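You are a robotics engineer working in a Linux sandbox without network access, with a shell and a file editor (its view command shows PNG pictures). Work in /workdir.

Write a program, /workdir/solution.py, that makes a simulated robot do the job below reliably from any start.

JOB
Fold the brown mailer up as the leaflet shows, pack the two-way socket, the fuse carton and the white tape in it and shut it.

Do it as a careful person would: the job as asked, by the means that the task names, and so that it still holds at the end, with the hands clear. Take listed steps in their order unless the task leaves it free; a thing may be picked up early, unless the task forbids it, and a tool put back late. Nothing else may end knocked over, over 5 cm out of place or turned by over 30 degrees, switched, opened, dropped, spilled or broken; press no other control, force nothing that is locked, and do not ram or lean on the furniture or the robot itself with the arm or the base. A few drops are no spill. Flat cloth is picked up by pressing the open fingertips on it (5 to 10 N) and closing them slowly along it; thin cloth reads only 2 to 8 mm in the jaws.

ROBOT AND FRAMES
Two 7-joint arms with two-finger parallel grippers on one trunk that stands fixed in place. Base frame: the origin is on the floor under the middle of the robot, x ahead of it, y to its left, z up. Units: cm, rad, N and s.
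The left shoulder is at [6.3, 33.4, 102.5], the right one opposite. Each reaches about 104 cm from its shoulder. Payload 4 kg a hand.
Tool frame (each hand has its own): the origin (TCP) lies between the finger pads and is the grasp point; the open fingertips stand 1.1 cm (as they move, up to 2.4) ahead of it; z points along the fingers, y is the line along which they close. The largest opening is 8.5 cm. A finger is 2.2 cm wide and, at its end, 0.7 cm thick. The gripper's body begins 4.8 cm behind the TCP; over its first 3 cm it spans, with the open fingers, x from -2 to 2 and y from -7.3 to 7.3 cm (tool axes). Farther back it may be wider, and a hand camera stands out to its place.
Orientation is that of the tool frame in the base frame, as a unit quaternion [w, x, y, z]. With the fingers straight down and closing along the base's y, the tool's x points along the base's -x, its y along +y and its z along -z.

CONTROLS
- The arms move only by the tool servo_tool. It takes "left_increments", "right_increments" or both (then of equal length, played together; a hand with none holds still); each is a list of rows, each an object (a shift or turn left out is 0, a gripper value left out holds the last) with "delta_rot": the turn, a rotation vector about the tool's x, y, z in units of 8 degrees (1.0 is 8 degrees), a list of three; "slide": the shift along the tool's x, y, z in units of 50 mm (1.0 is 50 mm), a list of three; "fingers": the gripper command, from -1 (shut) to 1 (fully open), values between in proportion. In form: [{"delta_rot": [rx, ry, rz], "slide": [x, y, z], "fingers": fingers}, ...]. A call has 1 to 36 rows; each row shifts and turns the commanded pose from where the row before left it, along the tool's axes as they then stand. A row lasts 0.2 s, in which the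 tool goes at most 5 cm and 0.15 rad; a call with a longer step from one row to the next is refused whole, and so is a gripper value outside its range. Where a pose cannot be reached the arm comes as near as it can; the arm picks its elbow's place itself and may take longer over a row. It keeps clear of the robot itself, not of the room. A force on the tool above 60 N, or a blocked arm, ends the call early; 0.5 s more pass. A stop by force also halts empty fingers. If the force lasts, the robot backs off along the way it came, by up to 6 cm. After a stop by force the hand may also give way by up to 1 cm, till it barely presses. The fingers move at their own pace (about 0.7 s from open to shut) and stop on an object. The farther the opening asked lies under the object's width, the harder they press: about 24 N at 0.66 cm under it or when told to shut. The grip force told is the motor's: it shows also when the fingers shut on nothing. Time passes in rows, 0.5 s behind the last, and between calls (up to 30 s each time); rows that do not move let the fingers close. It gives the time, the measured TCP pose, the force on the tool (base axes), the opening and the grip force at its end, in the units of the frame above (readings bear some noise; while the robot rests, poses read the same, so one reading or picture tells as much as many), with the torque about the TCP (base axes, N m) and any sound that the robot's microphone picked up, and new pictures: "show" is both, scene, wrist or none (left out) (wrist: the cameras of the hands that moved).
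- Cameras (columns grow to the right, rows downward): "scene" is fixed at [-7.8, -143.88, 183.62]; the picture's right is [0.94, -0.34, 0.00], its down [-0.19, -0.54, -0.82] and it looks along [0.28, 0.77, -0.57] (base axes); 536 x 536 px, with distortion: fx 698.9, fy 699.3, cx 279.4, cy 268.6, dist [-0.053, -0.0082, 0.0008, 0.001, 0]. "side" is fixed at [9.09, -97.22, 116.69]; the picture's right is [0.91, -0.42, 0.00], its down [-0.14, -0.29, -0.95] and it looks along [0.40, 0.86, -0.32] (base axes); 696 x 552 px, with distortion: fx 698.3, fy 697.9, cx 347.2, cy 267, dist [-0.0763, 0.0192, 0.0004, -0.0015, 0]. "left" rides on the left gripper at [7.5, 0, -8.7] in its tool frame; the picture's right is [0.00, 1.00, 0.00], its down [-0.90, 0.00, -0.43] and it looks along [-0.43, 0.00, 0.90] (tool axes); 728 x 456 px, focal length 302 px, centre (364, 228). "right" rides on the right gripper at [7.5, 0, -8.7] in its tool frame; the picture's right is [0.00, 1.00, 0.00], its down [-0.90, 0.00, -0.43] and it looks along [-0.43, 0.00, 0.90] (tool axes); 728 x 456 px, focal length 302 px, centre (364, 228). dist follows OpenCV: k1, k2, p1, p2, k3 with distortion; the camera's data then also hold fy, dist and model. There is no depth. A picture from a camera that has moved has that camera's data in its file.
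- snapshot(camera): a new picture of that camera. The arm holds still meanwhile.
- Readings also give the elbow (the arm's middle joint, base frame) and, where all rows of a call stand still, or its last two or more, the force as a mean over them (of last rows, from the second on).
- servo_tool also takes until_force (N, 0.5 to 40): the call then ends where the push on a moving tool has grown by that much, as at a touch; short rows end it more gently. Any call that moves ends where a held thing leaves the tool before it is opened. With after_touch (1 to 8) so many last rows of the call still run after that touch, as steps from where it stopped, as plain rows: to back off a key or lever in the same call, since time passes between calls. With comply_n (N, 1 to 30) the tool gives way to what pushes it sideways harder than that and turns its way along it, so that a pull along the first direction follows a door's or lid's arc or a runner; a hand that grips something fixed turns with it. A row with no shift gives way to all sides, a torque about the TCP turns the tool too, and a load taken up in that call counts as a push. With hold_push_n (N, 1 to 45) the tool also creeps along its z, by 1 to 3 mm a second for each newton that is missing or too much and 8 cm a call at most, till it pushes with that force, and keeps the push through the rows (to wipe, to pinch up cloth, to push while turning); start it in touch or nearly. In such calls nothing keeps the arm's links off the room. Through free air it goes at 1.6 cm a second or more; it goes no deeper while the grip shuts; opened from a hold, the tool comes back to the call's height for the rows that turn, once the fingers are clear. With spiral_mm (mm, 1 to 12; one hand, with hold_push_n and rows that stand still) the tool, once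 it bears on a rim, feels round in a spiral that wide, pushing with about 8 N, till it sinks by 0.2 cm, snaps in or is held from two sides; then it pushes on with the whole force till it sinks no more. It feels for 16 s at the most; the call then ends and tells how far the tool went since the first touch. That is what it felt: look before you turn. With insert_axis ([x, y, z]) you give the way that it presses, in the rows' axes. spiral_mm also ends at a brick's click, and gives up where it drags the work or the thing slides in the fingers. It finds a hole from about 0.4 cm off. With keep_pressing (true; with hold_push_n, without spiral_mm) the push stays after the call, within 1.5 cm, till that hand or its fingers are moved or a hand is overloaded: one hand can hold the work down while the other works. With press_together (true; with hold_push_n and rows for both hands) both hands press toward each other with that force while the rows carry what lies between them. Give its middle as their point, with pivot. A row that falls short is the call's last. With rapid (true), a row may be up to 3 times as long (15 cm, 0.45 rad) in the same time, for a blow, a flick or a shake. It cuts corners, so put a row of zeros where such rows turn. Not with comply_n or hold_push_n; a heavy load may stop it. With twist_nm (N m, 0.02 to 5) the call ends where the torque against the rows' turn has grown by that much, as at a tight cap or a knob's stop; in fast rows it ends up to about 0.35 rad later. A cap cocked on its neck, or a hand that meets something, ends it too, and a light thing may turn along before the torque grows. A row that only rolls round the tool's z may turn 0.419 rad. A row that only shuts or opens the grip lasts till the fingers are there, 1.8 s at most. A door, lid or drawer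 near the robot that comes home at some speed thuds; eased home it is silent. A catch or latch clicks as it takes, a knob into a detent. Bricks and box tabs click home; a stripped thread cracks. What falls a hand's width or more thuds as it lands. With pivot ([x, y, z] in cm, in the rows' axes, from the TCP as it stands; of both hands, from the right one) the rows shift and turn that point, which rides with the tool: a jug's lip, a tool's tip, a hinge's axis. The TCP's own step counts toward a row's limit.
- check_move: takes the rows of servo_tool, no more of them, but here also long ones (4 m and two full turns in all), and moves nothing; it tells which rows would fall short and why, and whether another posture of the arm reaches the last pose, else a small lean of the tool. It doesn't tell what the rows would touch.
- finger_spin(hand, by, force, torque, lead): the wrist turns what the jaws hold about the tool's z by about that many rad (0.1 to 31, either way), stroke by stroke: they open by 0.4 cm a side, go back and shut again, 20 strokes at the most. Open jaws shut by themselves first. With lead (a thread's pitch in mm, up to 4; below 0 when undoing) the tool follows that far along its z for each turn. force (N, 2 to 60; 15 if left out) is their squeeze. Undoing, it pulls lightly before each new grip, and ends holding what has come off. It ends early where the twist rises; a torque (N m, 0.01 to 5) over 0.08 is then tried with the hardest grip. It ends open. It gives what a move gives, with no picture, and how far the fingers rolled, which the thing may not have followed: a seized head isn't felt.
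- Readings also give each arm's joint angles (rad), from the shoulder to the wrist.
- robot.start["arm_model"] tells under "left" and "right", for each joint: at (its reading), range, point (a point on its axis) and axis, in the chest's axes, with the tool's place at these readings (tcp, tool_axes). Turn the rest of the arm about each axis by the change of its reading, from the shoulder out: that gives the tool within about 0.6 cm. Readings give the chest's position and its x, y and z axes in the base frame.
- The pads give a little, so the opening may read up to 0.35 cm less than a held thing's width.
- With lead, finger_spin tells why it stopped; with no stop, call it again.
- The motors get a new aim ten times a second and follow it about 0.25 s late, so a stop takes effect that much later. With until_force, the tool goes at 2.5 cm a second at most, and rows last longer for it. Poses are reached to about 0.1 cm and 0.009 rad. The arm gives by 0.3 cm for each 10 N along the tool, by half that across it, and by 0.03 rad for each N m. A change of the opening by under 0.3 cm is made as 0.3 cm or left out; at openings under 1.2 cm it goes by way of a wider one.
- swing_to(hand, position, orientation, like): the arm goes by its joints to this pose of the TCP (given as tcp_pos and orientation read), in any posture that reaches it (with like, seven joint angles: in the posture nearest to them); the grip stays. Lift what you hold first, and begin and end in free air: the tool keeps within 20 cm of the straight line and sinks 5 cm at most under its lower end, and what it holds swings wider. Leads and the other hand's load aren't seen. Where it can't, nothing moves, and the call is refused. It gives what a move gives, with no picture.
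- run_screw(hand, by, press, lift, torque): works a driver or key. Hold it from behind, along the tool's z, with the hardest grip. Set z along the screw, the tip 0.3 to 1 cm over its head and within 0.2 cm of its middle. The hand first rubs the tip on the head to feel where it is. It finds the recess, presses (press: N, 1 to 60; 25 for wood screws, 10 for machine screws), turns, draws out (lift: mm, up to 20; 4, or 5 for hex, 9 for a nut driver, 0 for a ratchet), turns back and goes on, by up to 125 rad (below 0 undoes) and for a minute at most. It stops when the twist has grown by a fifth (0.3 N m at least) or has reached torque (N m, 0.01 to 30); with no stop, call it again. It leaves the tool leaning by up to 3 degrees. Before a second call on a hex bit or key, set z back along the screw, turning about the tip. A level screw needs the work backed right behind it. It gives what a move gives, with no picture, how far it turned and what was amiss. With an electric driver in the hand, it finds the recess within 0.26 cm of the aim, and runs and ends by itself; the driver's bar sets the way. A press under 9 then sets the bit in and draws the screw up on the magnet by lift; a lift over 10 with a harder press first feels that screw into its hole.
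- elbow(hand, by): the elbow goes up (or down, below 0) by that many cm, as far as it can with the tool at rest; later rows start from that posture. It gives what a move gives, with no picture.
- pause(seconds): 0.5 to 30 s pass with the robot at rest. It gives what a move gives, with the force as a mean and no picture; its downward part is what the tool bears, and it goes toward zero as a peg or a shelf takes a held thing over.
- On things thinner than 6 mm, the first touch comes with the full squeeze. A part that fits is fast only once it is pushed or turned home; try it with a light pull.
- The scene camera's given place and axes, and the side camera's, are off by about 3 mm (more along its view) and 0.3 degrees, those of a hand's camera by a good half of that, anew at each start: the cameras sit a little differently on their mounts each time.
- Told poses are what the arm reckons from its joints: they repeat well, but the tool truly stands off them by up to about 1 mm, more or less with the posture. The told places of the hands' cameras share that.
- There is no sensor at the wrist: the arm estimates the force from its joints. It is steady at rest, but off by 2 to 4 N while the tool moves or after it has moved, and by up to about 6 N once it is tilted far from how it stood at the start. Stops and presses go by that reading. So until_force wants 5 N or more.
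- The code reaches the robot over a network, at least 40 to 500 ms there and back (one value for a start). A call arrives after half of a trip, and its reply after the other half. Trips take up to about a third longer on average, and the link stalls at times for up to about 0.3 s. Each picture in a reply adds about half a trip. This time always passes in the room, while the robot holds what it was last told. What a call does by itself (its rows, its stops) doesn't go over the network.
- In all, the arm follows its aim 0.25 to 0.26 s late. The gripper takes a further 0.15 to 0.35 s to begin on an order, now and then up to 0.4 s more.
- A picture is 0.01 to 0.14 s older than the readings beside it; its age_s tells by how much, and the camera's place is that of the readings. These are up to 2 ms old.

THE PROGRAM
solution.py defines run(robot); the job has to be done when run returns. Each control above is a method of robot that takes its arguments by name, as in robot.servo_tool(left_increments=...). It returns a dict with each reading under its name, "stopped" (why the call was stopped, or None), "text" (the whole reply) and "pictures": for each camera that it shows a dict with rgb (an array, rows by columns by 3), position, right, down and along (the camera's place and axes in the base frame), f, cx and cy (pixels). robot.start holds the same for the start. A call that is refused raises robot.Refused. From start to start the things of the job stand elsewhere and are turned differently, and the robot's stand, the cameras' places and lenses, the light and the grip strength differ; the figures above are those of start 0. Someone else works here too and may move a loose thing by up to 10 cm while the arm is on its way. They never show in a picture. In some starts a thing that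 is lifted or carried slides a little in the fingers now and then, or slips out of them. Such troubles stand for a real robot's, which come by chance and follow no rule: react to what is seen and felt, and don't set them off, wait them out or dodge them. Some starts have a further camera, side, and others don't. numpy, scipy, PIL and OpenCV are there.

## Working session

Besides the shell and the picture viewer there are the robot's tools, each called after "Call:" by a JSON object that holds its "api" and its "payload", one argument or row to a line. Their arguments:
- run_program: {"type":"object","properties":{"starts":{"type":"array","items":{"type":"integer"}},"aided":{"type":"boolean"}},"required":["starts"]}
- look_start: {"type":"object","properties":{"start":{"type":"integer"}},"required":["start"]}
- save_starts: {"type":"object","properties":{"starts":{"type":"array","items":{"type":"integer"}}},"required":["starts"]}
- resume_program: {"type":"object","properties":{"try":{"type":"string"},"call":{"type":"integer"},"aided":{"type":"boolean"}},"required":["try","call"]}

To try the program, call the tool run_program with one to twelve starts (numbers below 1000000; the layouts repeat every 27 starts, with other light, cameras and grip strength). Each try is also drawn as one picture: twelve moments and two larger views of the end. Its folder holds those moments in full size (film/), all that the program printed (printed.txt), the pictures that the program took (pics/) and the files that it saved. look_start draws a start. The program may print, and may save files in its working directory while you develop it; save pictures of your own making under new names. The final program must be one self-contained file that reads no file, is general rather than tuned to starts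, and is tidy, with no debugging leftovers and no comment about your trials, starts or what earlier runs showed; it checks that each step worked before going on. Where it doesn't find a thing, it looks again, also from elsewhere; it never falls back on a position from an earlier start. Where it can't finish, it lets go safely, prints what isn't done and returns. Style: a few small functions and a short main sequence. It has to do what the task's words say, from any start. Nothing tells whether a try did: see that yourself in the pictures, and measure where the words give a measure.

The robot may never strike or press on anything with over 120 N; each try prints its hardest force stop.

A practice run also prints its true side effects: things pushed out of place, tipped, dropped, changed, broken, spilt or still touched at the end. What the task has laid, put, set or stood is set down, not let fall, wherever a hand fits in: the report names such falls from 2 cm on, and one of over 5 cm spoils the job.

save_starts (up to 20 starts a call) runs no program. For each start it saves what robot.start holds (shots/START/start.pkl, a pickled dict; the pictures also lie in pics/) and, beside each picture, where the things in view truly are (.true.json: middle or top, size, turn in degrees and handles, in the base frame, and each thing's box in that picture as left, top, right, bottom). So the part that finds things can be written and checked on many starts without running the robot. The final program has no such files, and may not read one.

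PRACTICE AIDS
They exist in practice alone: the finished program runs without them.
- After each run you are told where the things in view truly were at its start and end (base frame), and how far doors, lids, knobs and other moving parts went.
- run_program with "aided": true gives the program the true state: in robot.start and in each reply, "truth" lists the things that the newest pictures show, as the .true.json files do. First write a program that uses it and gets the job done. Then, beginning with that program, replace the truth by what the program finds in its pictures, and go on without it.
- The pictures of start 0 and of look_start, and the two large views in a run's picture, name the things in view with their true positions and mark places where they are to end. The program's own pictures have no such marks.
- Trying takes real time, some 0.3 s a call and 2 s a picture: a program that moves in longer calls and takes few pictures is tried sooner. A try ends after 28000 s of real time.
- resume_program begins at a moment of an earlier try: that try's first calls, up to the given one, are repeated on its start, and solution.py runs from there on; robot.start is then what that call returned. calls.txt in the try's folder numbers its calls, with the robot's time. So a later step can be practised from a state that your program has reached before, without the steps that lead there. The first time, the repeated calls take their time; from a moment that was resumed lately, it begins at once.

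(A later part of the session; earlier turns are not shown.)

Call:
{"api": "run_program", "payload": {
  "starts": [198,199,200,201,202,203,204,205,206,207,208,209]
}}

```text
start 198: the program ran to its end; ended at 1406 s after 550 calls; force stops 0; side effects: none; picture: runs/095_start198/film.png
truly, at the start (base frame, cm): brown mailer middle [50.7, 4.1, 72.1], turned -56.0 degrees; two-way socket middle [45.3, -21.3, 73.0], turned -160.0 degrees; brown mailer inside top [51.1, 4.3, 72.3], turned -56.0 degrees; fuse carton middle [55.9, -26.1, 72.9], turned 22.0 degrees; white tape middle [64.0, 32.6, 72.9], turned 168.0 degrees; brown mailer left back ear middle [51.3, 18.9, 72.1], turned to 0.0 degrees (shut 90.0, open 0.0); brown mailer left wall top middle [41.6, 17.8, 72.1], turned to 0.0 degrees (shut 90.0, open 0.0); brown mailer left outer wall middle [43.5, 14.9, 72.1], turned to -0.0 degrees (shut 90.0, open 0.0); brown mailer left lid wing middle [59.2, 23.0, 72.1], turned to 0.0 degrees (shut 90.0, open 0.0); brown mailer left inner wall middle [39.7, 20.7, 72.1], turned to 0.0 degrees (shut 90.0, open 0.0); brown mailer right inner wall middle [61.8, -12.5, 72.1], turned to 0.0 degrees (shut 90.0, open 0.0); brown mailer back wall middle [58.1, 9.0, 72.1], turned to -0.0 degrees (shut 90.0, open 0.0); brown mailer right front ear middle [50.2, -10.7, 72.1], turned to -0.0 degrees (shut 90.0, open 0.0); brown mailer right wall top middle [59.9, -9.6, 72.1], turned to 0.0 degrees (shut 90.0, open 0.0); brown mailer lid middle [65.3, 13.8, 72.1], turned to -0.0 degrees (shut 90.0, open 0.0); brown mailer left front ear middle [36.9, 9.3, 72.1], turned to -0.0 degrees (shut 90.0, open 0.0)
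truly, at the end (base frame, cm): brown mailer middle [53.0, -0.6, 72.1], turned -90.0 degrees; two-way socket middle [53.7, -6.6, 73.3], turned 0.0 degrees; brown mailer inside top [53.4, -0.6, 72.3], turned -90.0 degrees; fuse carton middle [53.7, 5.1, 73.2], turned -179.0 degrees; white tape middle [53.3, -0.7, 73.2], turned -15.0 degrees
truly, parts that move: brown mailer left back ear turns from 90 (shut) to 0 (open) degrees: 0 at the start, -44.3 to 148.3 on the way, 89.5 at the end; brown mailer left wall top turns from 90 (shut) to 0 (open) degrees: 0 at the start, 0 to 94.1 on the way, 90.8 at the end; brown mailer left outer wall turns from 90 (shut) to 0 (open) degrees: -0 at the start, -0 to 90.5 on the way, 89.6 at the end; brown mailer left lid wing turns from 90 (shut) to 0 (open) degrees: 0 at the start, -20.9 to 158 on the way, 94.2 at the end; brown mailer left inner wall turns from 90 (shut) to 0 (open) degrees: 0 at the start, 0 to 138.4 on the way, 88.5 at the end; brown mailer right inner wall turns from 90 (shut) to 0 (open) degrees: 0 at the start, 0 to 138.9 on the way, 89 at the end; brown mailer back wall turns from 90 (shut) to 0 (open) degrees: -0 at the start, -0 to 152.1 on the way, 91.1 at the end; brown mailer right front ear turns from 90 (shut) to 0 (open) degrees: -0 at the start, -48.6 to 148.2 on the way, 89.5 at the end
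The mailer is folded, packed and shut.

start 199: the program ran to its end; ended at 1612 s after 530 calls; force stops 0; side effects: none; picture: runs/095_start199/film.png
truly, at the start (base frame, cm): brown mailer middle [38.4, 5.2, 72.2], turned -106.0 degrees; two-way socket middle [36.6, -24.3, 73.0], turned 107.0 degrees; brown mailer inside top [38.8, 5.0, 72.3], turned -106.0 degrees; fuse carton middle [48.1, -22.6, 72.9], turned -148.0 degrees; white tape middle [47.1, 39.4, 72.9], turned -24.0 degrees; brown mailer left inner wall middle [43.9, 24.3, 72.2], turned to -0.0 degrees (shut 90.0, open 0.0); brown mailer left wall top middle [43.0, 21.0, 72.2], turned to -0.0 degrees (shut 90.0, open 0.0); brown mailer left outer wall middle [42.0, 17.7, 72.2], turned to 0.0 degrees (shut 90.0, open 0.0); brown mailer left back ear middle [50.1, 14.3, 72.2], turned to -0.0 degrees (shut 90.0, open 0.0); brown mailer right lid wing middle [52.2, -10.3, 72.2], turned to -0.0 degrees (shut 90.0, open 0.0); brown mailer left front ear middle [33.4, 19.1, 72.2], turned to -0.0 degrees (shut 90.0, open 0.0); brown mailer right back ear middle [43.5, -8.8, 72.2], turned to -0.0 degrees (shut 90.0, open 0.0); brown mailer left lid wing middle [58.3, 10.9, 72.2], turned to -0.0 degrees (shut 90.0, open 0.0); brown mailer lid middle [55.2, 0.3, 72.2], turned to -0.0 degrees (shut 90.0, open 0.0); brown mailer right wall top middle [33.9, -10.7, 72.2], turned to -0.0 degrees (shut 90.0, open 0.0); brown mailer right inner wall middle [33.0, -14.0, 72.2], turned to -0.0 degrees (shut 90.0, open 0.0)
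truly, at the end (base frame, cm): brown mailer middle [53.1, 0.3, 72.1], turned -90.0 degrees; two-way socket middle [53.3, -5.5, 73.3], turned -1.0 degrees; brown mailer inside top [53.5, 0.3, 72.3], turned -90.0 degrees; fuse carton middle [53.1, 6.1, 73.2], turned 1.0 degrees; white tape middle [53.4, 0.3, 73.2], turned 147.0 degrees; red plug shell middle [54.9, 62.9, 74.2], turned -90.0 degrees; yellow plug shell middle [62.1, 62.9, 74.2], turned -70.0 degrees; green plug shell middle [54.9, 70.1, 74.2], turned -50.0 degrees
truly, parts that move: brown mailer left inner wall turns from 90 (shut) to 0 (open) degrees: -0 at the start, -0 to 139 on the way, 88.7 at the end; brown mailer left wall top turns from 90 (shut) to 0 (open) degrees: -0 at the start, -0 to 94 on the way, 90.6 at the end; brown mailer left outer wall turns from 90 (shut) to 0 (open) degrees: 0 at the start, 0 to 90.5 on the way, 89.6 at the end; brown mailer left back ear turns from 90 (shut) to 0 (open) degrees: -0 at the start, -45.1 to 142.5 on the way, 89.5 at the end; brown mailer right lid wing turns from 90 (shut) to 0 (open) degrees: -0 at the start, -0 to 159.6 on the way, 93.1 at the end; brown mailer left front ear turns from 90 (shut) to 0 (open) degrees: -0 at the start, -44.5 to 146.2 on the way, 89.5 at the end; brown mailer right back ear turns from 90 (shut) to 0 (open) degrees: -0 at the start, -45.1 to 146.6 on the way, 89.5 at the end; brown mailer left lid wing turns from 90 (shut) to 0 (open) degrees: -0 at the start, -20.6 to 155.1 on the way, 91.8 at the end
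The mailer is folded, packed and shut.

start 200: the program ran to its end; ended at 1646 s after 600 calls; force stops 0; side effects: none; picture: runs/095_start200/film.png
truly, at the start (base frame, cm): brown mailer middle [43.4, 1.8, 72.1], turned -123.0 degrees; two-way socket middle [67.4, -12.3, 73.3], turned 154.0 degrees; brown mailer inside top [43.7, 1.6, 72.3], turned -123.0 degrees; fuse carton middle [54.9, -28.8, 72.9], turned 82.0 degrees; white tape middle [62.4, 29.0, 72.9], turned 21.0 degrees; brown mailer right lid wing middle [52.0, -17.0, 72.1], turned to 0.0 degrees (shut 90.0, open 0.0); brown mailer left inner wall middle [54.3, 18.5, 72.1], turned to 0.0 degrees (shut 90.0, open 0.0); brown mailer left wall top middle [52.4, 15.6, 72.1], turned to -0.0 degrees (shut 90.0, open 0.0); brown mailer left outer wall middle [50.5, 12.7, 72.1], turned to -0.0 degrees (shut 90.0, open 0.0); brown mailer right back ear middle [44.1, -13.0, 72.2], turned to -0.0 degrees (shut 90.0, open 0.0); brown mailer left front ear middle [42.7, 16.6, 72.1], turned to -0.0 degrees (shut 90.0, open 0.0); brown mailer lid middle [58.0, -7.7, 72.1], turned to -0.0 degrees (shut 90.0, open 0.0); brown mailer left back ear middle [57.2, 7.1, 72.2], turned to 0.0 degrees (shut 90.0, open 0.0); brown mailer tuck flap middle [64.9, -12.3, 72.1], turned to -0.0 degrees (shut 90.0, open 0.0); brown mailer back wall middle [50.8, -3.0, 72.2], turned to 0.0 degrees (shut 90.0, open 0.0); brown mailer right outer wall middle [36.3, -9.1, 72.1], turned to -0.0 degrees (shut 90.0, open 0.0)
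truly, at the end (base frame, cm): brown mailer middle [53.1, 0.0, 72.1], turned -90.0 degrees; two-way socket middle [53.8, -6.0, 73.3], turned 0.0 degrees; brown mailer inside top [53.5, 0.0, 72.3], turned -90.0 degrees; fuse carton middle [53.5, 5.7, 73.2], turned 1.0 degrees; white tape middle [53.9, -0.1, 73.2], turned -162.0 degrees
truly, parts that move: brown mailer right lid wing turns from 90 (shut) to 0 (open) degrees: 0 at the start, 0 to 158.1 on the way, 92.6 at the end; brown mailer left inner wall turns from 90 (shut) to 0 (open) degrees: 0 at the start, 0 to 140.2 on the way, 90.3 at the end; brown mailer left wall top turns from 90 (shut) to 0 (open) degrees: -0 at the start, -0.3 to 92.5 on the way, 89 at the end; brown mailer left outer wall turns from 90 (shut) to 0 (open) degrees: -0 at the start, -0.1 to 90.5 on the way, 89.6 at the end; brown mailer right back ear turns from 90 (shut) to 0 (open) degrees: -0 at the start, -43.6 to 147.2 on the way, 89.5 at the end; brown mailer left front ear turns from 90 (shut) to 0 (open) degrees: -0 at the start, -38.8 to 146.2 on the way, 89.5 at the end; brown mailer lid turns from 90 (shut) to 0 (open) degrees: -0 at the start, -29.1 to 89.7 on the way, 89.7 at the end; brown mailer left back ear turns from 90 (shut) to 0 (open) degrees: 0 at the start, -43.6 to 146.9 on the way, 89.5 at the end
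Trouble: an item slipped out of the fingers
The mailer is folded, packed and shut.

start 201: the program ran to its end; ended at 1419 s after 530 calls; force stops 0; side effects: none; picture: runs/095_start201/film.png
truly, at the start (base frame, cm): brown mailer middle [47.9, -9.6, 72.1], turned -123.0 degrees; two-way socket middle [52.9, -41.3, 73.0], turned 98.0 degrees; brown mailer inside top [48.3, -9.9, 72.3], turned -123.0 degrees; fuse carton middle [42.6, -34.4, 72.9], turned 17.0 degrees; white tape middle [45.3, 17.0, 72.9], turned -13.0 degrees; brown mailer right back ear middle [48.8, -24.4, 72.1], turned to 0.0 degrees (shut 90.0, open 0.0); brown mailer right lid wing middle [56.7, -28.3, 72.1], turned to 0.0 degrees (shut 90.0, open 0.0); brown mailer right inner wall middle [37.2, -26.4, 72.1], turned to 0.0 degrees (shut 90.0, open 0.0); brown mailer right wall top middle [39.0, -23.5, 72.1], turned to 0.0 degrees (shut 90.0, open 0.0); brown mailer right outer wall middle [40.9, -20.6, 72.1], turned to -0.0 degrees (shut 90.0, open 0.0); brown mailer left front ear middle [47.1, 5.1, 72.1], turned to -0.0 degrees (shut 90.0, open 0.0); brown mailer lid middle [62.6, -19.0, 72.1], turned to -0.0 degrees (shut 90.0, open 0.0); brown mailer back wall middle [55.4, -14.4, 72.1], turned to -0.0 degrees (shut 90.0, open 0.0); brown mailer left outer wall middle [54.9, 1.3, 72.1], turned to -0.0 degrees (shut 90.0, open 0.0); brown mailer left wall top middle [56.8, 4.3, 72.1], turned to 0.0 degrees (shut 90.0, open 0.0); brown mailer left inner wall middle [58.7, 7.1, 72.1], turned to 0.0 degrees (shut 90.0, open 0.0)
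truly, at the end (base frame, cm): brown mailer middle [53.2, 0.0, 72.1], turned -90.0 degrees; two-way socket middle [53.5, -5.9, 73.3], turned 0.0 degrees; brown mailer inside top [53.6, 0.0, 72.3], turned -90.0 degrees; fuse carton middle [53.5, 5.6, 73.2], turned -178.0 degrees; white tape middle [53.7, -0.1, 73.2], turned 172.0 degrees; red plug shell middle [54.9, 47.9, 74.2], turned -90.0 degrees; yellow plug shell middle [62.1, 47.9, 74.2], turned -70.0 degrees; blue plug shell middle [62.1, 55.2, 74.2], turned -30.0 degrees
truly, parts that move: brown mailer right back ear turns from 90 (shut) to 0 (open) degrees: 0 at the start, -44.5 to 146.9 on the way, 89.5 at the end; brown mailer right lid wing turns from 90 (shut) to 0 (open) degrees: 0 at the start, 0 to 157.1 on the way, 90.9 at the end; brown mailer right inner wall turns from 90 (shut) to 0 (open) degrees: 0 at the start, 0 to 139 on the way, 87.5 at the end; brown mailer right wall top turns from 90 (shut) to 0 (open) degrees: 0 at the start, -0.6 to 93.9 on the way, 91.8 at the end; brown mailer right outer wall turns from 90 (shut) to 0 (open) degrees: -0 at the start, -0 to 90.5 on the way, 89.6 at the end; brown mailer left front ear turns from 90 (shut) to 0 (open) degrees: -0 at the start, -38.9 to 147.1 on the way, 89.5 at the end; brown mailer lid turns from 90 (shut) to 0 (open) degrees: -0 at the start, -30.1 to 89.4 on the way, 89.4 at the end; brown mailer back wall turns from 90 (shut) to 0 (open) degrees: -0 at the start, -0 to 152.2 on the way, 91 at the end
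The mailer is folded, packed and shut.

start 202: the program ran to its end; ended at 1419 s after 561 calls; force stops 0; side effects: none; picture: runs/095_start202/film.png
truly, at the start (base frame, cm): brown mailer middle [53.1, -6.8, 72.2], turned -88.0 degrees; two-way socket middle [58.7, -30.3, 73.3], turned 30.0 degrees; brown mailer inside top [53.5, -6.8, 72.3], turned -88.0 degrees; fuse carton middle [80.9, -22.7, 72.9], turned -116.0 degrees; white tape middle [66.5, 26.6, 72.9], turned -165.0 degrees; brown mailer left inner wall middle [52.5, 13.1, 72.2], turned to -0.0 degrees (shut 90.0, open 0.0); brown mailer left wall top middle [52.6, 9.7, 72.2], turned to -0.0 degrees (shut 90.0, open 0.0); brown mailer left outer wall middle [52.7, 6.2, 72.2], turned to -0.0 degrees (shut 90.0, open 0.0); brown mailer left front ear middle [44.1, 4.9, 72.2], turned to -0.0 degrees (shut 90.0, open 0.0); brown mailer left back ear middle [61.4, 5.5, 72.1], turned to 0.0 degrees (shut 90.0, open 0.0); brown mailer right inner wall middle [53.8, -26.7, 72.2], turned to -0.0 degrees (shut 90.0, open 0.0); brown mailer right wall top middle [53.7, -23.2, 72.2], turned to -0.0 degrees (shut 90.0, open 0.0); brown mailer left lid wing middle [70.2, 4.8, 72.1], turned to 0.0 degrees (shut 90.0, open 0.0); brown mailer right outer wall middle [53.6, -19.8, 72.2], turned to 0.0 degrees (shut 90.0, open 0.0); brown mailer right front ear middle [44.9, -19.0, 72.2], turned to -0.0 degrees (shut 90.0, open 0.0); brown mailer front wall middle [44.4, -7.1, 72.2], turned to -0.0 degrees (shut 90.0, open 0.0)
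truly, at the end (base frame, cm): brown mailer middle [52.9, -0.9, 72.1], turned -89.0 degrees; two-way socket middle [53.4, -6.8, 73.3], turned -180.0 degrees; brown mailer inside top [53.3, -0.9, 72.3], turned -89.0 degrees; fuse carton middle [53.0, 4.9, 73.2], turned 2.0 degrees; white tape middle [53.2, -0.9, 73.2], turned 12.0 degrees
truly, parts that move: brown mailer left inner wall turns from 90 (shut) to 0 (open) degrees: -0 at the start, -0 to 139.8 on the way, 88.7 at the end; brown mailer left wall top turns from 90 (shut) to 0 (open) degrees: -0 at the start, -0.3 to 93.9 on the way, 90.6 at the end; brown mailer left outer wall turns from 90 (shut) to 0 (open) degrees: -0 at the start, -0.1 to 90.5 on the way, 89.6 at the end; brown mailer left front ear turns from 90 (shut) to 0 (open) degrees: -0 at the start, -40.3 to 149.9 on the way, 89.5 at the end; brown mailer left back ear turns from 90 (shut) to 0 (open) degrees: 0 at the start, -45.2 to 147.3 on the way, 89.5 at the end; brown mailer right inner wall turns from 90 (shut) to 0 (open) degrees: -0 at the start, -0 to 140.3 on the way, 87.5 at the end; brown mailer right wall top turns from 90 (shut) to 0 (open) degrees: -0 at the start, -0.6 to 93.9 on the way, 91.8 at the end; brown mailer left lid wing turns from 90 (shut) to 0 (open) degrees: 0 at the start, -21.4 to 158.7 on the way, 94.7 at the end
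The mailer is folded, packed and shut.

start 203: the program ran to its end; ended at 1510 s after 528 calls; force stops 0; side effects: none; picture: runs/095_start203/film.png
truly, at the start (base frame, cm): brown mailer middle [47.5, -3.1, 72.1], turned -124.0 degrees; two-way socket middle [81.5, -23.0, 73.0], turned 17.0 degrees; brown mailer inside top [47.9, -3.3, 72.3], turned -124.0 degrees; fuse carton middle [61.6, -31.7, 72.9], turned 96.0 degrees; white tape middle [68.4, 31.8, 72.9], turned -141.0 degrees; brown mailer left front ear middle [47.1, 11.7, 72.1], turned to -0.0 degrees (shut 90.0, open 0.0); brown mailer left inner wall middle [58.7, 13.4, 72.1], turned to 0.0 degrees (shut 90.0, open 0.0); brown mailer left wall top middle [56.8, 10.6, 72.1], turned to 0.0 degrees (shut 90.0, open 0.0); brown mailer left outer wall middle [54.8, 7.7, 72.1], turned to -0.0 degrees (shut 90.0, open 0.0); brown mailer left back ear middle [61.4, 2.0, 72.1], turned to 0.0 degrees (shut 90.0, open 0.0); brown mailer right back ear middle [48.0, -17.9, 72.1], turned to 0.0 degrees (shut 90.0, open 0.0); brown mailer right lid wing middle [55.9, -22.0, 72.1], turned to 0.0 degrees (shut 90.0, open 0.0); brown mailer front wall middle [40.3, 1.8, 72.1], turned to 0.0 degrees (shut 90.0, open 0.0); brown mailer right inner wall middle [36.4, -19.6, 72.1], turned to 0.0 degrees (shut 90.0, open 0.0); brown mailer right wall top middle [38.3, -16.8, 72.1], turned to 0.0 degrees (shut 90.0, open 0.0); brown mailer right outer wall middle [40.3, -13.9, 72.1], turned to -0.0 degrees (shut 90.0, open 0.0)
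truly, at the end (base frame, cm): brown mailer middle [52.9, -0.9, 72.1], turned -90.0 degrees; two-way socket middle [53.7, -7.0, 73.3], turned 180.0 degrees; brown mailer inside top [53.3, -0.9, 72.3], turned -90.0 degrees; fuse carton middle [53.5, 4.9, 73.2], turned 0.0 degrees; white tape middle [53.0, -1.0, 73.2], turned 36.0 degrees
truly, parts that move: brown mailer left front ear turns from 90 (shut) to 0 (open) degrees: -0 at the start, -45.8 to 152 on the way, 89.5 at the end; brown mailer left inner wall turns from 90 (shut) to 0 (open) degrees: 0 at the start, -0.1 to 139.7 on the way, 88.6 at the end; brown mailer left wall top turns from 90 (shut) to 0 (open) degrees: 0 at the start, -0.1 to 94 on the way, 90.7 at the end; brown mailer left outer wall turns from 90 (shut) to 0 (open) degrees: -0 at the start, -0 to 90.5 on the way, 89.6 at the end; brown mailer left back ear turns from 90 (shut) to 0 (open) degrees: 0 at the start, -42.9 to 149.6 on the way, 89.5 at the end; brown mailer right back ear turns from 90 (shut) to 0 (open) degrees: 0 at the start, -42.9 to 142.2 on the way, 89.5 at the end; brown mailer right lid wing turns from 90 (shut) to 0 (open) degrees: 0 at the start, 0 to 156.6 on the way, 93.4 at the end; brown mailer front wall turns from 90 (shut) to 0 (open) degrees: 0 at the start, 0 to 151.3 on the way, 89.2 at the end
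The mailer is folded, packed and shut.

start 204: the program ran to its end; ended at 1440 s after 569 calls; force stops 0; side effects: none; picture: runs/095_start204/film.png
truly, at the start (base frame, cm): brown mailer middle [41.9, 7.3, 72.2], turned -107.0 degrees; two-way socket middle [50.0, -20.6, 73.0], turned -155.0 degrees; brown mailer inside top [42.3, 7.2, 72.3], turned -107.0 degrees; fuse carton middle [63.7, -20.4, 72.9], turned 155.0 degrees; white tape middle [63.8, 20.4, 72.9], turned -147.0 degrees; brown mailer right lid wing middle [55.3, -8.4, 72.2], turned to -0.0 degrees (shut 90.0, open 0.0); brown mailer right back ear middle [46.6, -6.7, 72.2], turned to -0.0 degrees (shut 90.0, open 0.0); brown mailer right inner wall middle [36.0, -11.7, 72.2], turned to -0.0 degrees (shut 90.0, open 0.0); brown mailer right wall top middle [37.0, -8.4, 72.2], turned to -0.0 degrees (shut 90.0, open 0.0); brown mailer left wall top middle [46.8, 23.1, 72.2], turned to -0.0 degrees (shut 90.0, open 0.0); brown mailer left inner wall middle [47.8, 26.4, 72.2], turned to -0.0 degrees (shut 90.0, open 0.0); brown mailer left outer wall middle [45.7, 19.8, 72.2], turned to 0.0 degrees (shut 90.0, open 0.0); brown mailer right outer wall middle [38.0, -5.1, 72.2], turned to 0.0 degrees (shut 90.0, open 0.0); brown mailer left back ear middle [53.7, 16.2, 72.2], turned to -0.0 degrees (shut 90.0, open 0.0); brown mailer lid middle [58.5, 2.2, 72.2], turned to -0.0 degrees (shut 90.0, open 0.0); brown mailer left front ear middle [37.2, 21.4, 72.2], turned to -0.0 degrees (shut 90.0, open 0.0)
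truly, at the end (base frame, cm): brown mailer middle [53.1, -0.4, 72.1], turned -90.0 degrees; two-way socket middle [53.4, -6.4, 73.3], turned 0.0 degrees; brown mailer inside top [53.5, -0.4, 72.3], turned -90.0 degrees; fuse carton middle [53.7, 5.1, 73.2], turned 1.0 degrees; white tape middle [53.6, -0.5, 73.2], turned 31.0 degrees
truly, parts that move: brown mailer right lid wing turns from 90 (shut) to 0 (open) degrees: -0 at the start, -0 to 158.9 on the way, 90.8 at the end; brown mailer right back ear turns from 90 (shut) to 0 (open) degrees: -0 at the start, -46.9 to 144.5 on the way, 89.5 at the end; brown mailer right inner wall turns from 90 (shut) to 0 (open) degrees: -0 at the start, -0 to 139.9 on the way, 87.4 at the end; brown mailer right wall top turns from 90 (shut) to 0 (open) degrees: -0 at the start, -0.7 to 94 on the way, 92 at the end; brown mailer left wall top turns from 90 (shut) to 0 (open) degrees: -0 at the start, -0.4 to 93.8 on the way, 90.6 at the end; brown mailer left inner wall turns from 90 (shut) to 0 (open) degrees: -0 at the start, -0 to 139.5 on the way, 88.8 at the end; brown mailer left outer wall turns from 90 (shut) to 0 (open) degrees: 0 at the start, 0 to 90.5 on the way, 89.6 at the end; brown mailer right outer wall turns from 90 (shut) to 0 (open) degrees: 0 at the start, 0 to 90.5 on the way, 89.6 at the end
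Trouble: an item slipped out of the fingers
The mailer is folded, packed and shut.

start 205: the program ran to its end; ended at 1430 s after 528 calls; force stops 0; side effects: none; picture: runs/095_start205/film.png
truly, at the start (base frame, cm): brown mailer middle [54.1, 11.3, 72.1], turned -76.0 degrees; two-way socket middle [74.8, -5.5, 73.0], turned 92.0 degrees; brown mailer inside top [54.5, 11.4, 72.3], turned -76.0 degrees; fuse carton middle [70.4, -25.0, 72.9], turned 0.0 degrees; white tape middle [72.6, 24.8, 73.2], turned 24.0 degrees; brown mailer left back ear middle [59.5, 25.1, 72.1], turned to 0.0 degrees (shut 90.0, open 0.0); brown mailer left outer wall middle [50.9, 23.9, 72.1], turned to 0.0 degrees (shut 90.0, open 0.0); brown mailer left wall top middle [50.0, 27.3, 72.1], turned to -0.0 degrees (shut 90.0, open 0.0); brown mailer left inner wall middle [49.2, 30.6, 72.1], turned to 0.0 degrees (shut 90.0, open 0.0); brown mailer left lid wing middle [68.3, 26.3, 72.1], turned to 0.0 degrees (shut 90.0, open 0.0); brown mailer back wall middle [62.6, 13.5, 72.1], turned to -0.0 degrees (shut 90.0, open 0.0); brown mailer left front ear middle [42.7, 20.8, 72.1], turned to -0.0 degrees (shut 90.0, open 0.0); brown mailer lid middle [71.0, 15.6, 72.1], turned to -0.0 degrees (shut 90.0, open 0.0); brown mailer front wall middle [45.6, 9.2, 72.1], turned to -0.0 degrees (shut 90.0, open 0.0); brown mailer right inner wall middle [59.0, -8.0, 72.1], turned to -0.0 degrees (shut 90.0, open 0.0); brown mailer tuck flap middle [79.0, 17.7, 72.1], turned to 0.0 degrees (shut 90.0, open 0.0)
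truly, at the end (base frame, cm): brown mailer middle [53.0, -0.7, 72.1], turned -90.0 degrees; two-way socket middle [53.8, -6.8, 73.3], turned 0.0 degrees; brown mailer inside top [53.4, -0.7, 72.3], turned -90.0 degrees; fuse carton middle [53.7, 4.9, 73.2], turned -180.0 degrees; white tape middle [53.5, -0.8, 73.2], turned -156.0 degrees
truly, parts that move: brown mailer left back ear turns from 90 (shut) to 0 (open) degrees: 0 at the start, -42.3 to 148.7 on the way, 89.5 at the end; brown mailer left outer wall turns from 90 (shut) to 0 (open) degrees: 0 at the start, 0 to 90.5 on the way, 89.6 at the end; brown mailer left wall top turns from 90 (shut) to 0 (open) degrees: -0 at the start, -0 to 93.6 on the way, 89.9 at the end; brown mailer left inner wall turns from 90 (shut) to 0 (open) degrees: 0 at the start, 0 to 139 on the way, 89.4 at the end; brown mailer left lid wing turns from 90 (shut) to 0 (open) degrees: 0 at the start, -21.1 to 156.5 on the way, 93.2 at the end; brown mailer back wall turns from 90 (shut) to 0 (open) degrees: -0 at the start, -0 to 151.6 on the way, 91.1 at the end; brown mailer left front ear turns from 90 (shut) to 0 (open) degrees: -0 at the start, -46.8 to 151 on the way, 89.5 at the end; brown mailer lid turns from 90 (shut) to 0 (open) degrees: -0 at the start, -28.1 to 89.1 on the way, 89.1 at the end
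The mailer is folded, packed and shut.

start 206: the program ran to its end; ended at 1335 s after 526 calls; force stops 0; side effects: none; picture: runs/095_start206/film.png
truly, at the start (base frame, cm): brown mailer middle [48.2, -1.7, 72.1], turned -118.0 degrees; two-way socket middle [47.2, -25.2, 73.0], turned 45.0 degrees; brown mailer inside top [48.6, -1.9, 72.3], turned -118.0 degrees; fuse carton middle [55.7, -37.8, 72.9], turned -172.0 degrees; white tape middle [70.2, 15.9, 72.9], turned 44.0 degrees; brown mailer front wall middle [40.5, 2.4, 72.1], turned to 0.0 degrees (shut 90.0, open 0.0); brown mailer left front ear middle [46.3, 12.9, 72.1], turned to -0.0 degrees (shut 90.0, open 0.0); brown mailer left outer wall middle [54.4, 9.7, 72.1], turned to -0.0 degrees (shut 90.0, open 0.0); brown mailer left wall top middle [56.1, 12.7, 72.1], turned to 0.0 degrees (shut 90.0, open 0.0); brown mailer left inner wall middle [57.7, 15.8, 72.1], turned to 0.0 degrees (shut 90.0, open 0.0); brown mailer left back ear middle [61.6, 4.7, 72.1], turned to 0.0 degrees (shut 90.0, open 0.0); brown mailer back wall middle [56.0, -5.9, 72.1], turned to -0.0 degrees (shut 90.0, open 0.0); brown mailer right front ear middle [34.9, -8.2, 72.1], turned to -0.0 degrees (shut 90.0, open 0.0); brown mailer right outer wall middle [42.0, -13.2, 72.1], turned to -0.0 degrees (shut 90.0, open 0.0); brown mailer right wall top middle [40.4, -16.2, 72.1], turned to 0.0 degrees (shut 90.0, open 0.0); brown mailer right back ear middle [50.1, -16.4, 72.1], turned to 0.0 degrees (shut 90.0, open 0.0)
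truly, at the end (base frame, cm): brown mailer middle [53.0, -0.8, 72.1], turned -90.0 degrees; two-way socket middle [53.4, -6.6, 73.3], turned 180.0 degrees; brown mailer inside top [53.4, -0.8, 72.3], turned -90.0 degrees; fuse carton middle [53.1, 4.8, 73.2], turned 1.0 degrees; white tape middle [53.1, -0.8, 73.2], turned -142.0 degrees
truly, parts that move: brown mailer front wall turns from 90 (shut) to 0 (open) degrees: 0 at the start, 0 to 152.3 on the way, 89.2 at the end; brown mailer left front ear turns from 90 (shut) to 0 (open) degrees: -0 at the start, -49.3 to 151.7 on the way, 89.5 at the end; brown mailer left outer wall turns from 90 (shut) to 0 (open) degrees: -0 at the start, -0 to 90.5 on the way, 89.6 at the end; brown mailer left wall top turns from 90 (shut) to 0 (open) degrees: 0 at the start, 0 to 93.9 on the way, 90.8 at the end; brown mailer left inner wall turns from 90 (shut) to 0 (open) degrees: 0 at the start, 0 to 140.4 on the way, 88.6 at the end; brown mailer left back ear turns from 90 (shut) to 0 (open) degrees: 0 at the start, -45.9 to 144.7 on the way, 89.5 at the end; brown mailer back wall turns from 90 (shut) to 0 (open) degrees: -0 at the start, -0 to 152.6 on the way, 91.1 at the end; brown mailer right front ear turns from 90 (shut) to 0 (open) degrees: -0 at the start, -49.3 to 151.2 on the way, 89.5 at the end
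The mailer is folded, packed and shut.

start 207: the program ran to its end; ended at 1352 s after 532 calls; force stops 0; side effects: none; picture: runs/095_start207/film.png
truly, at the start (base frame, cm): brown mailer middle [38.9, 3.4, 72.1], turned -110.0 degrees; two-way socket middle [36.8, -29.3, 73.0], turned -37.0 degrees; brown mailer inside top [39.3, 3.3, 72.3], turned -110.0 degrees; fuse carton middle [59.6, -25.0, 72.9], turned -52.0 degrees; white tape middle [61.7, 23.5, 72.9], turned -32.0 degrees; brown mailer left wall top middle [44.7, 18.9, 72.1], turned to 0.0 degrees (shut 90.0, open 0.0); brown mailer left inner wall middle [45.9, 22.1, 72.1], turned to 0.0 degrees (shut 90.0, open 0.0); brown mailer left back ear middle [51.2, 11.7, 72.1], turned to 0.0 degrees (shut 90.0, open 0.0); brown mailer left outer wall middle [43.5, 15.6, 72.1], turned to -0.0 degrees (shut 90.0, open 0.0); brown mailer left lid wing middle [59.2, 7.7, 72.1], turned to 0.0 degrees (shut 90.0, open 0.0); brown mailer left front ear middle [35.0, 17.7, 72.1], turned to -0.0 degrees (shut 90.0, open 0.0); brown mailer back wall middle [47.2, 0.4, 72.1], turned to -0.0 degrees (shut 90.0, open 0.0); brown mailer lid middle [55.3, -2.7, 72.1], turned to -0.0 degrees (shut 90.0, open 0.0); brown mailer front wall middle [30.7, 6.5, 72.1], turned to 0.0 degrees (shut 90.0, open 0.0); brown mailer right lid wing middle [51.5, -13.0, 72.1], turned to 0.0 degrees (shut 90.0, open 0.0); brown mailer right back ear middle [42.9, -10.8, 72.1], turned to 0.0 degrees (shut 90.0, open 0.0)
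truly, at the end (base frame, cm): brown mailer middle [53.0, 0.1, 72.1], turned -90.0 degrees; two-way socket middle [52.9, -5.9, 73.3], turned 179.0 degrees; brown mailer inside top [53.4, 0.1, 72.3], turned -90.0 degrees; fuse carton middle [52.8, 5.5, 73.2], turned -178.0 degrees; white tape middle [53.4, -0.1, 73.2], turned 149.0 degrees; red plug shell middle [54.8, 57.9, 74.2], turned -90.0 degrees; green plug shell middle [54.8, 65.2, 74.2], turned -50.0 degrees; yellow plug shell middle [62.1, 57.9, 74.2], turned -70.0 degrees; blue plug shell middle [62.1, 65.2, 74.2], turned -30.0 degrees
truly, parts that move: brown mailer left wall top turns from 90 (shut) to 0 (open) degrees: 0 at the start, 0 to 93.9 on the way, 90.8 at the end; brown mailer left inner wall turns from 90 (shut) to 0 (open) degrees: 0 at the start, 0 to 138.7 on the way, 88.5 at the end; brown mailer left back ear turns from 90 (shut) to 0 (open) degrees: 0 at the start, -50.3 to 143.3 on the way, 89.5 at the end; brown mailer left outer wall turns from 90 (shut) to 0 (open) degrees: -0 at the start, -0 to 90.6 on the way, 89.6 at the end; brown mailer left lid wing turns from 90 (shut) to 0 (open) degrees: 0 at the start, -20 to 156.3 on the way, 93.2 at the end; brown mailer left front ear turns from 90 (shut) to 0 (open) degrees: -0 at the start, -42.9 to 149.7 on the way, 89.5 at the end; brown mailer back wall turns from 90 (shut) to 0 (open) degrees: -0 at the start, -0 to 153.8 on the way, 91.1 at the end; brown mailer lid turns from 90 (shut) to 0 (open) degrees: -0 at the start, -32.2 to 90.2 on the way, 90.2 at the end
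The mailer is folded, packed and shut.

start 208: the program ran to its end; ended at 1554 s after 633 calls; force stops 0; side effects: none; picture: runs/095_start208/film.png
truly, at the start (base frame, cm): brown mailer middle [56.3, 16.1, 72.2], turned 139.0 degrees; two-way socket middle [66.3, -10.6, 73.0], turned -123.0 degrees; brown mailer inside top [56.0, 15.8, 72.3], turned 139.0 degrees; fuse carton middle [67.6, -20.8, 72.9], turned 62.0 degrees; white tape middle [77.4, 39.9, 72.9], turned 52.0 degrees; brown mailer right front ear middle [52.9, 30.5, 72.2], turned to -0.0 degrees (shut 90.0, open 0.0); brown mailer right wall top middle [43.9, 26.9, 72.2], turned to -0.0 degrees (shut 90.0, open 0.0); brown mailer right outer wall middle [46.5, 24.6, 72.2], turned to 0.0 degrees (shut 90.0, open 0.0); brown mailer right inner wall middle [41.3, 29.2, 72.2], turned to -0.0 degrees (shut 90.0, open 0.0); brown mailer left lid wing middle [53.1, -4.3, 72.2], turned to -0.0 degrees (shut 90.0, open 0.0); brown mailer front wall middle [62.0, 22.7, 72.2], turned to -0.0 degrees (shut 90.0, open 0.0); brown mailer right back ear middle [41.5, 17.5, 72.2], turned to -0.0 degrees (shut 90.0, open 0.0); brown mailer tuck flap middle [39.3, -3.3, 72.1], turned to 0.0 degrees (shut 90.0, open 0.0); brown mailer left back ear middle [59.6, 1.7, 72.2], turned to -0.0 degrees (shut 90.0, open 0.0); brown mailer lid middle [44.8, 2.9, 72.2], turned to -0.0 degrees (shut 90.0, open 0.0); brown mailer back wall middle [50.5, 9.4, 72.2], turned to 0.0 degrees (shut 90.0, open 0.0)
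truly, at the end (base frame, cm): brown mailer middle [53.0, 0.2, 72.1], turned -90.0 degrees; two-way socket middle [53.3, -5.8, 73.3], turned 0.0 degrees; brown mailer inside top [53.4, 0.2, 72.3], turned -90.0 degrees; fuse carton middle [53.0, 6.0, 73.2], turned 1.0 degrees; white tape middle [53.0, 0.1, 73.2], turned -144.0 degrees
truly, parts that move: brown mailer right front ear turns from 90 (shut) to 0 (open) degrees: -0 at the start, -45.2 to 152.1 on the way, 89.5 at the end; brown mailer right wall top turns from 90 (shut) to 0 (open) degrees: -0 at the start, -0.7 to 93.9 on the way, 92 at the end; brown mailer right outer wall turns from 90 (shut) to 0 (open) degrees: 0 at the start, 0 to 90.5 on the way, 89.6 at the end; brown mailer right inner wall turns from 90 (shut) to 0 (open) degrees: -0 at the start, -0 to 139.5 on the way, 87.4 at the end; brown mailer left lid wing turns from 90 (shut) to 0 (open) degrees: -0 at the start, -21.1 to 156.5 on the way, 93.4 at the end; brown mailer front wall turns from 90 (shut) to 0 (open) degrees: -0 at the start, -0 to 151.2 on the way, 89.3 at the end; brown mailer right back ear turns from 90 (shut) to 0 (open) degrees: -0 at the start, -50.3 to 138.2 on the way, 89.5 at the end; brown mailer tuck flap turns from 90 (shut) to 0 (open) degrees: 0 at the start, -0.2 to 120.1 on the way, 90.8 at the end
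Trouble: an item slipped out of the fingers
The mailer is folded, packed and shut.

start 209: the program ran to its end; ended at 1448 s after 550 calls; force stops 0; side effects: none; picture: runs/095_start209/film.png
truly, at the start (base frame, cm): brown mailer middle [49.0, 1.6, 72.2], turned -64.0 degrees; two-way socket middle [75.2, -24.5, 73.0], turned 80.0 degrees; brown mailer inside top [49.4, 1.7, 72.3], turned -64.0 degrees; fuse carton middle [42.1, -22.7, 72.9], turned 7.0 degrees; white tape middle [72.5, 25.7, 72.9], turned -62.0 degrees; brown mailer right inner wall middle [57.7, -16.3, 72.2], turned to -0.0 degrees (shut 90.0, open 0.0); brown mailer right front ear middle [46.5, -13.0, 72.2], turned to -0.0 degrees (shut 90.0, open 0.0); brown mailer right wall top middle [56.2, -13.3, 72.2], turned to -0.0 degrees (shut 90.0, open 0.0); brown mailer left back ear middle [51.6, 16.1, 72.2], turned to -0.0 degrees (shut 90.0, open 0.0); brown mailer right outer wall middle [54.7, -10.1, 72.2], turned to 0.0 degrees (shut 90.0, open 0.0); brown mailer left inner wall middle [40.3, 19.5, 72.2], turned to -0.0 degrees (shut 90.0, open 0.0); brown mailer left wall top middle [41.8, 16.4, 72.2], turned to -0.0 degrees (shut 90.0, open 0.0); brown mailer left lid wing middle [59.9, 19.1, 72.2], turned to -0.0 degrees (shut 90.0, open 0.0); brown mailer left outer wall middle [43.3, 13.3, 72.2], turned to 0.0 degrees (shut 90.0, open 0.0); brown mailer right back ear middle [62.1, -5.4, 72.2], turned to -0.0 degrees (shut 90.0, open 0.0); brown mailer back wall middle [57.0, 5.4, 72.2], turned to 0.0 degrees (shut 90.0, open 0.0)
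truly, at the end (base frame, cm): brown mailer middle [53.0, -0.8, 72.1], turned -90.0 degrees; two-way socket middle [53.7, -6.8, 73.3], turned -180.0 degrees; brown mailer inside top [53.4, -0.8, 72.3], turned -90.0 degrees; fuse carton middle [53.8, 4.9, 73.2], turned -179.0 degrees; white tape middle [53.7, -0.9, 73.2], turned 113.0 degrees
truly, parts that move: brown mailer right inner wall turns from 90 (shut) to 0 (open) degrees: -0 at the start, -0 to 139.1 on the way, 89.5 at the end; brown mailer right front ear turns from 90 (shut) to 0 (open) degrees: -0 at the start, -43.3 to 146.8 on the way, 89.5 at the end; brown mailer right wall top turns from 90 (shut) to 0 (open) degrees: -0 at the start, -0.6 to 91.9 on the way, 89.9 at the end; brown mailer left back ear turns from 90 (shut) to 0 (open) degrees: -0 at the start, -43.7 to 147.6 on the way, 89.5 at the end; brown mailer right outer wall turns from 90 (shut) to 0 (open) degrees: 0 at the start, 0 to 90.5 on the way, 89.6 at the end; brown mailer left inner wall turns from 90 (shut) to 0 (open) degrees: -0 at the start, -0 to 127.1 on the way, 89.1 at the end; brown mailer left wall top turns from 90 (shut) to 0 (open) degrees: -0 at the start, -0 to 93.4 on the way, 90.2 at the end; brown mailer left lid wing turns from 90 (shut) to 0 (open) degrees: -0 at the start, -20.5 to 157.5 on the way, 94 at the end
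The mailer is folded, packed and shut.
```

```bash
cd /workdir; cat dev/ends.py; python3 dev/ends.py 095
```

```text
import sys,glob,cv2,numpy as np,re
ims=[]
for d in sorted(glob.glob(f'/workdir/runs/{sys.argv[1]}_start*'),key=lambda d:int(d.split('start')[-1])):
    row=[]
    for h in('left','right'):
        f=sorted(glob.glob(d+f'/pics/*_{h}.png'),key=lambda f:int(f.split('/')[-1].split('_')[0]))[-1]
        row.append(cv2.imread(f)[40:290,234:494])
    im=np.hstack(row).copy(); cv2.putText(im,d.split('start')[-1],(3,18),0,.6,(0,255,255),2); ims.append(im)
    t=open(d+'/printed.txt').read().strip().splitlines(); c=open(d+'/calls.txt').read().strip().splitlines()
    print(d.split('/')[-1],c[-1],'|',' / '.join(l[:110] for l in t))
while len(ims)%3: ims.append(0*ims[0])
cv2.imwrite('/tmp/e.png',np.vstack([np.hstack(ims[i:i+3]) for i in range(0,len(ims),3)]))
095_start198 550 1406.2 s swing_to | The mailer is folded, packed and shut.
095_start199 530 1611.4 s swing_to | The mailer is folded, packed and shut.
095_start200 600 1645.4 s swing_to | Trouble: an item slipped out of the fingers / The mailer is folded, packed and shut.
095_start201 530 1418.6 s swing_to | The mailer is folded, packed and shut.
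095_start202 561 1419.3 s swing_to | The mailer is folded, packed and shut.
095_start203 528 1509.7 s swing_to | The mailer is folded, packed and shut.
095_start204 569 1439.9 s swing_to | Trouble: an item slipped out of the fingers / The mailer is folded, packed and shut.
095_start205 528 1430.2 s swing_to | The mailer is folded, packed and shut.
095_start206 526 1335.3 s swing_to | The mailer is folded, packed and shut.
095_start207 532 1352.1 s swing_to | The mailer is folded, packed and shut.
095_start208 633 1553.8 s swing_to | Trouble: an item slipped out of the fingers / The mailer is folded, packed and shut.
095_start209 550 1447.8 s swing_to | The mailer is folded, packed and shut.
```

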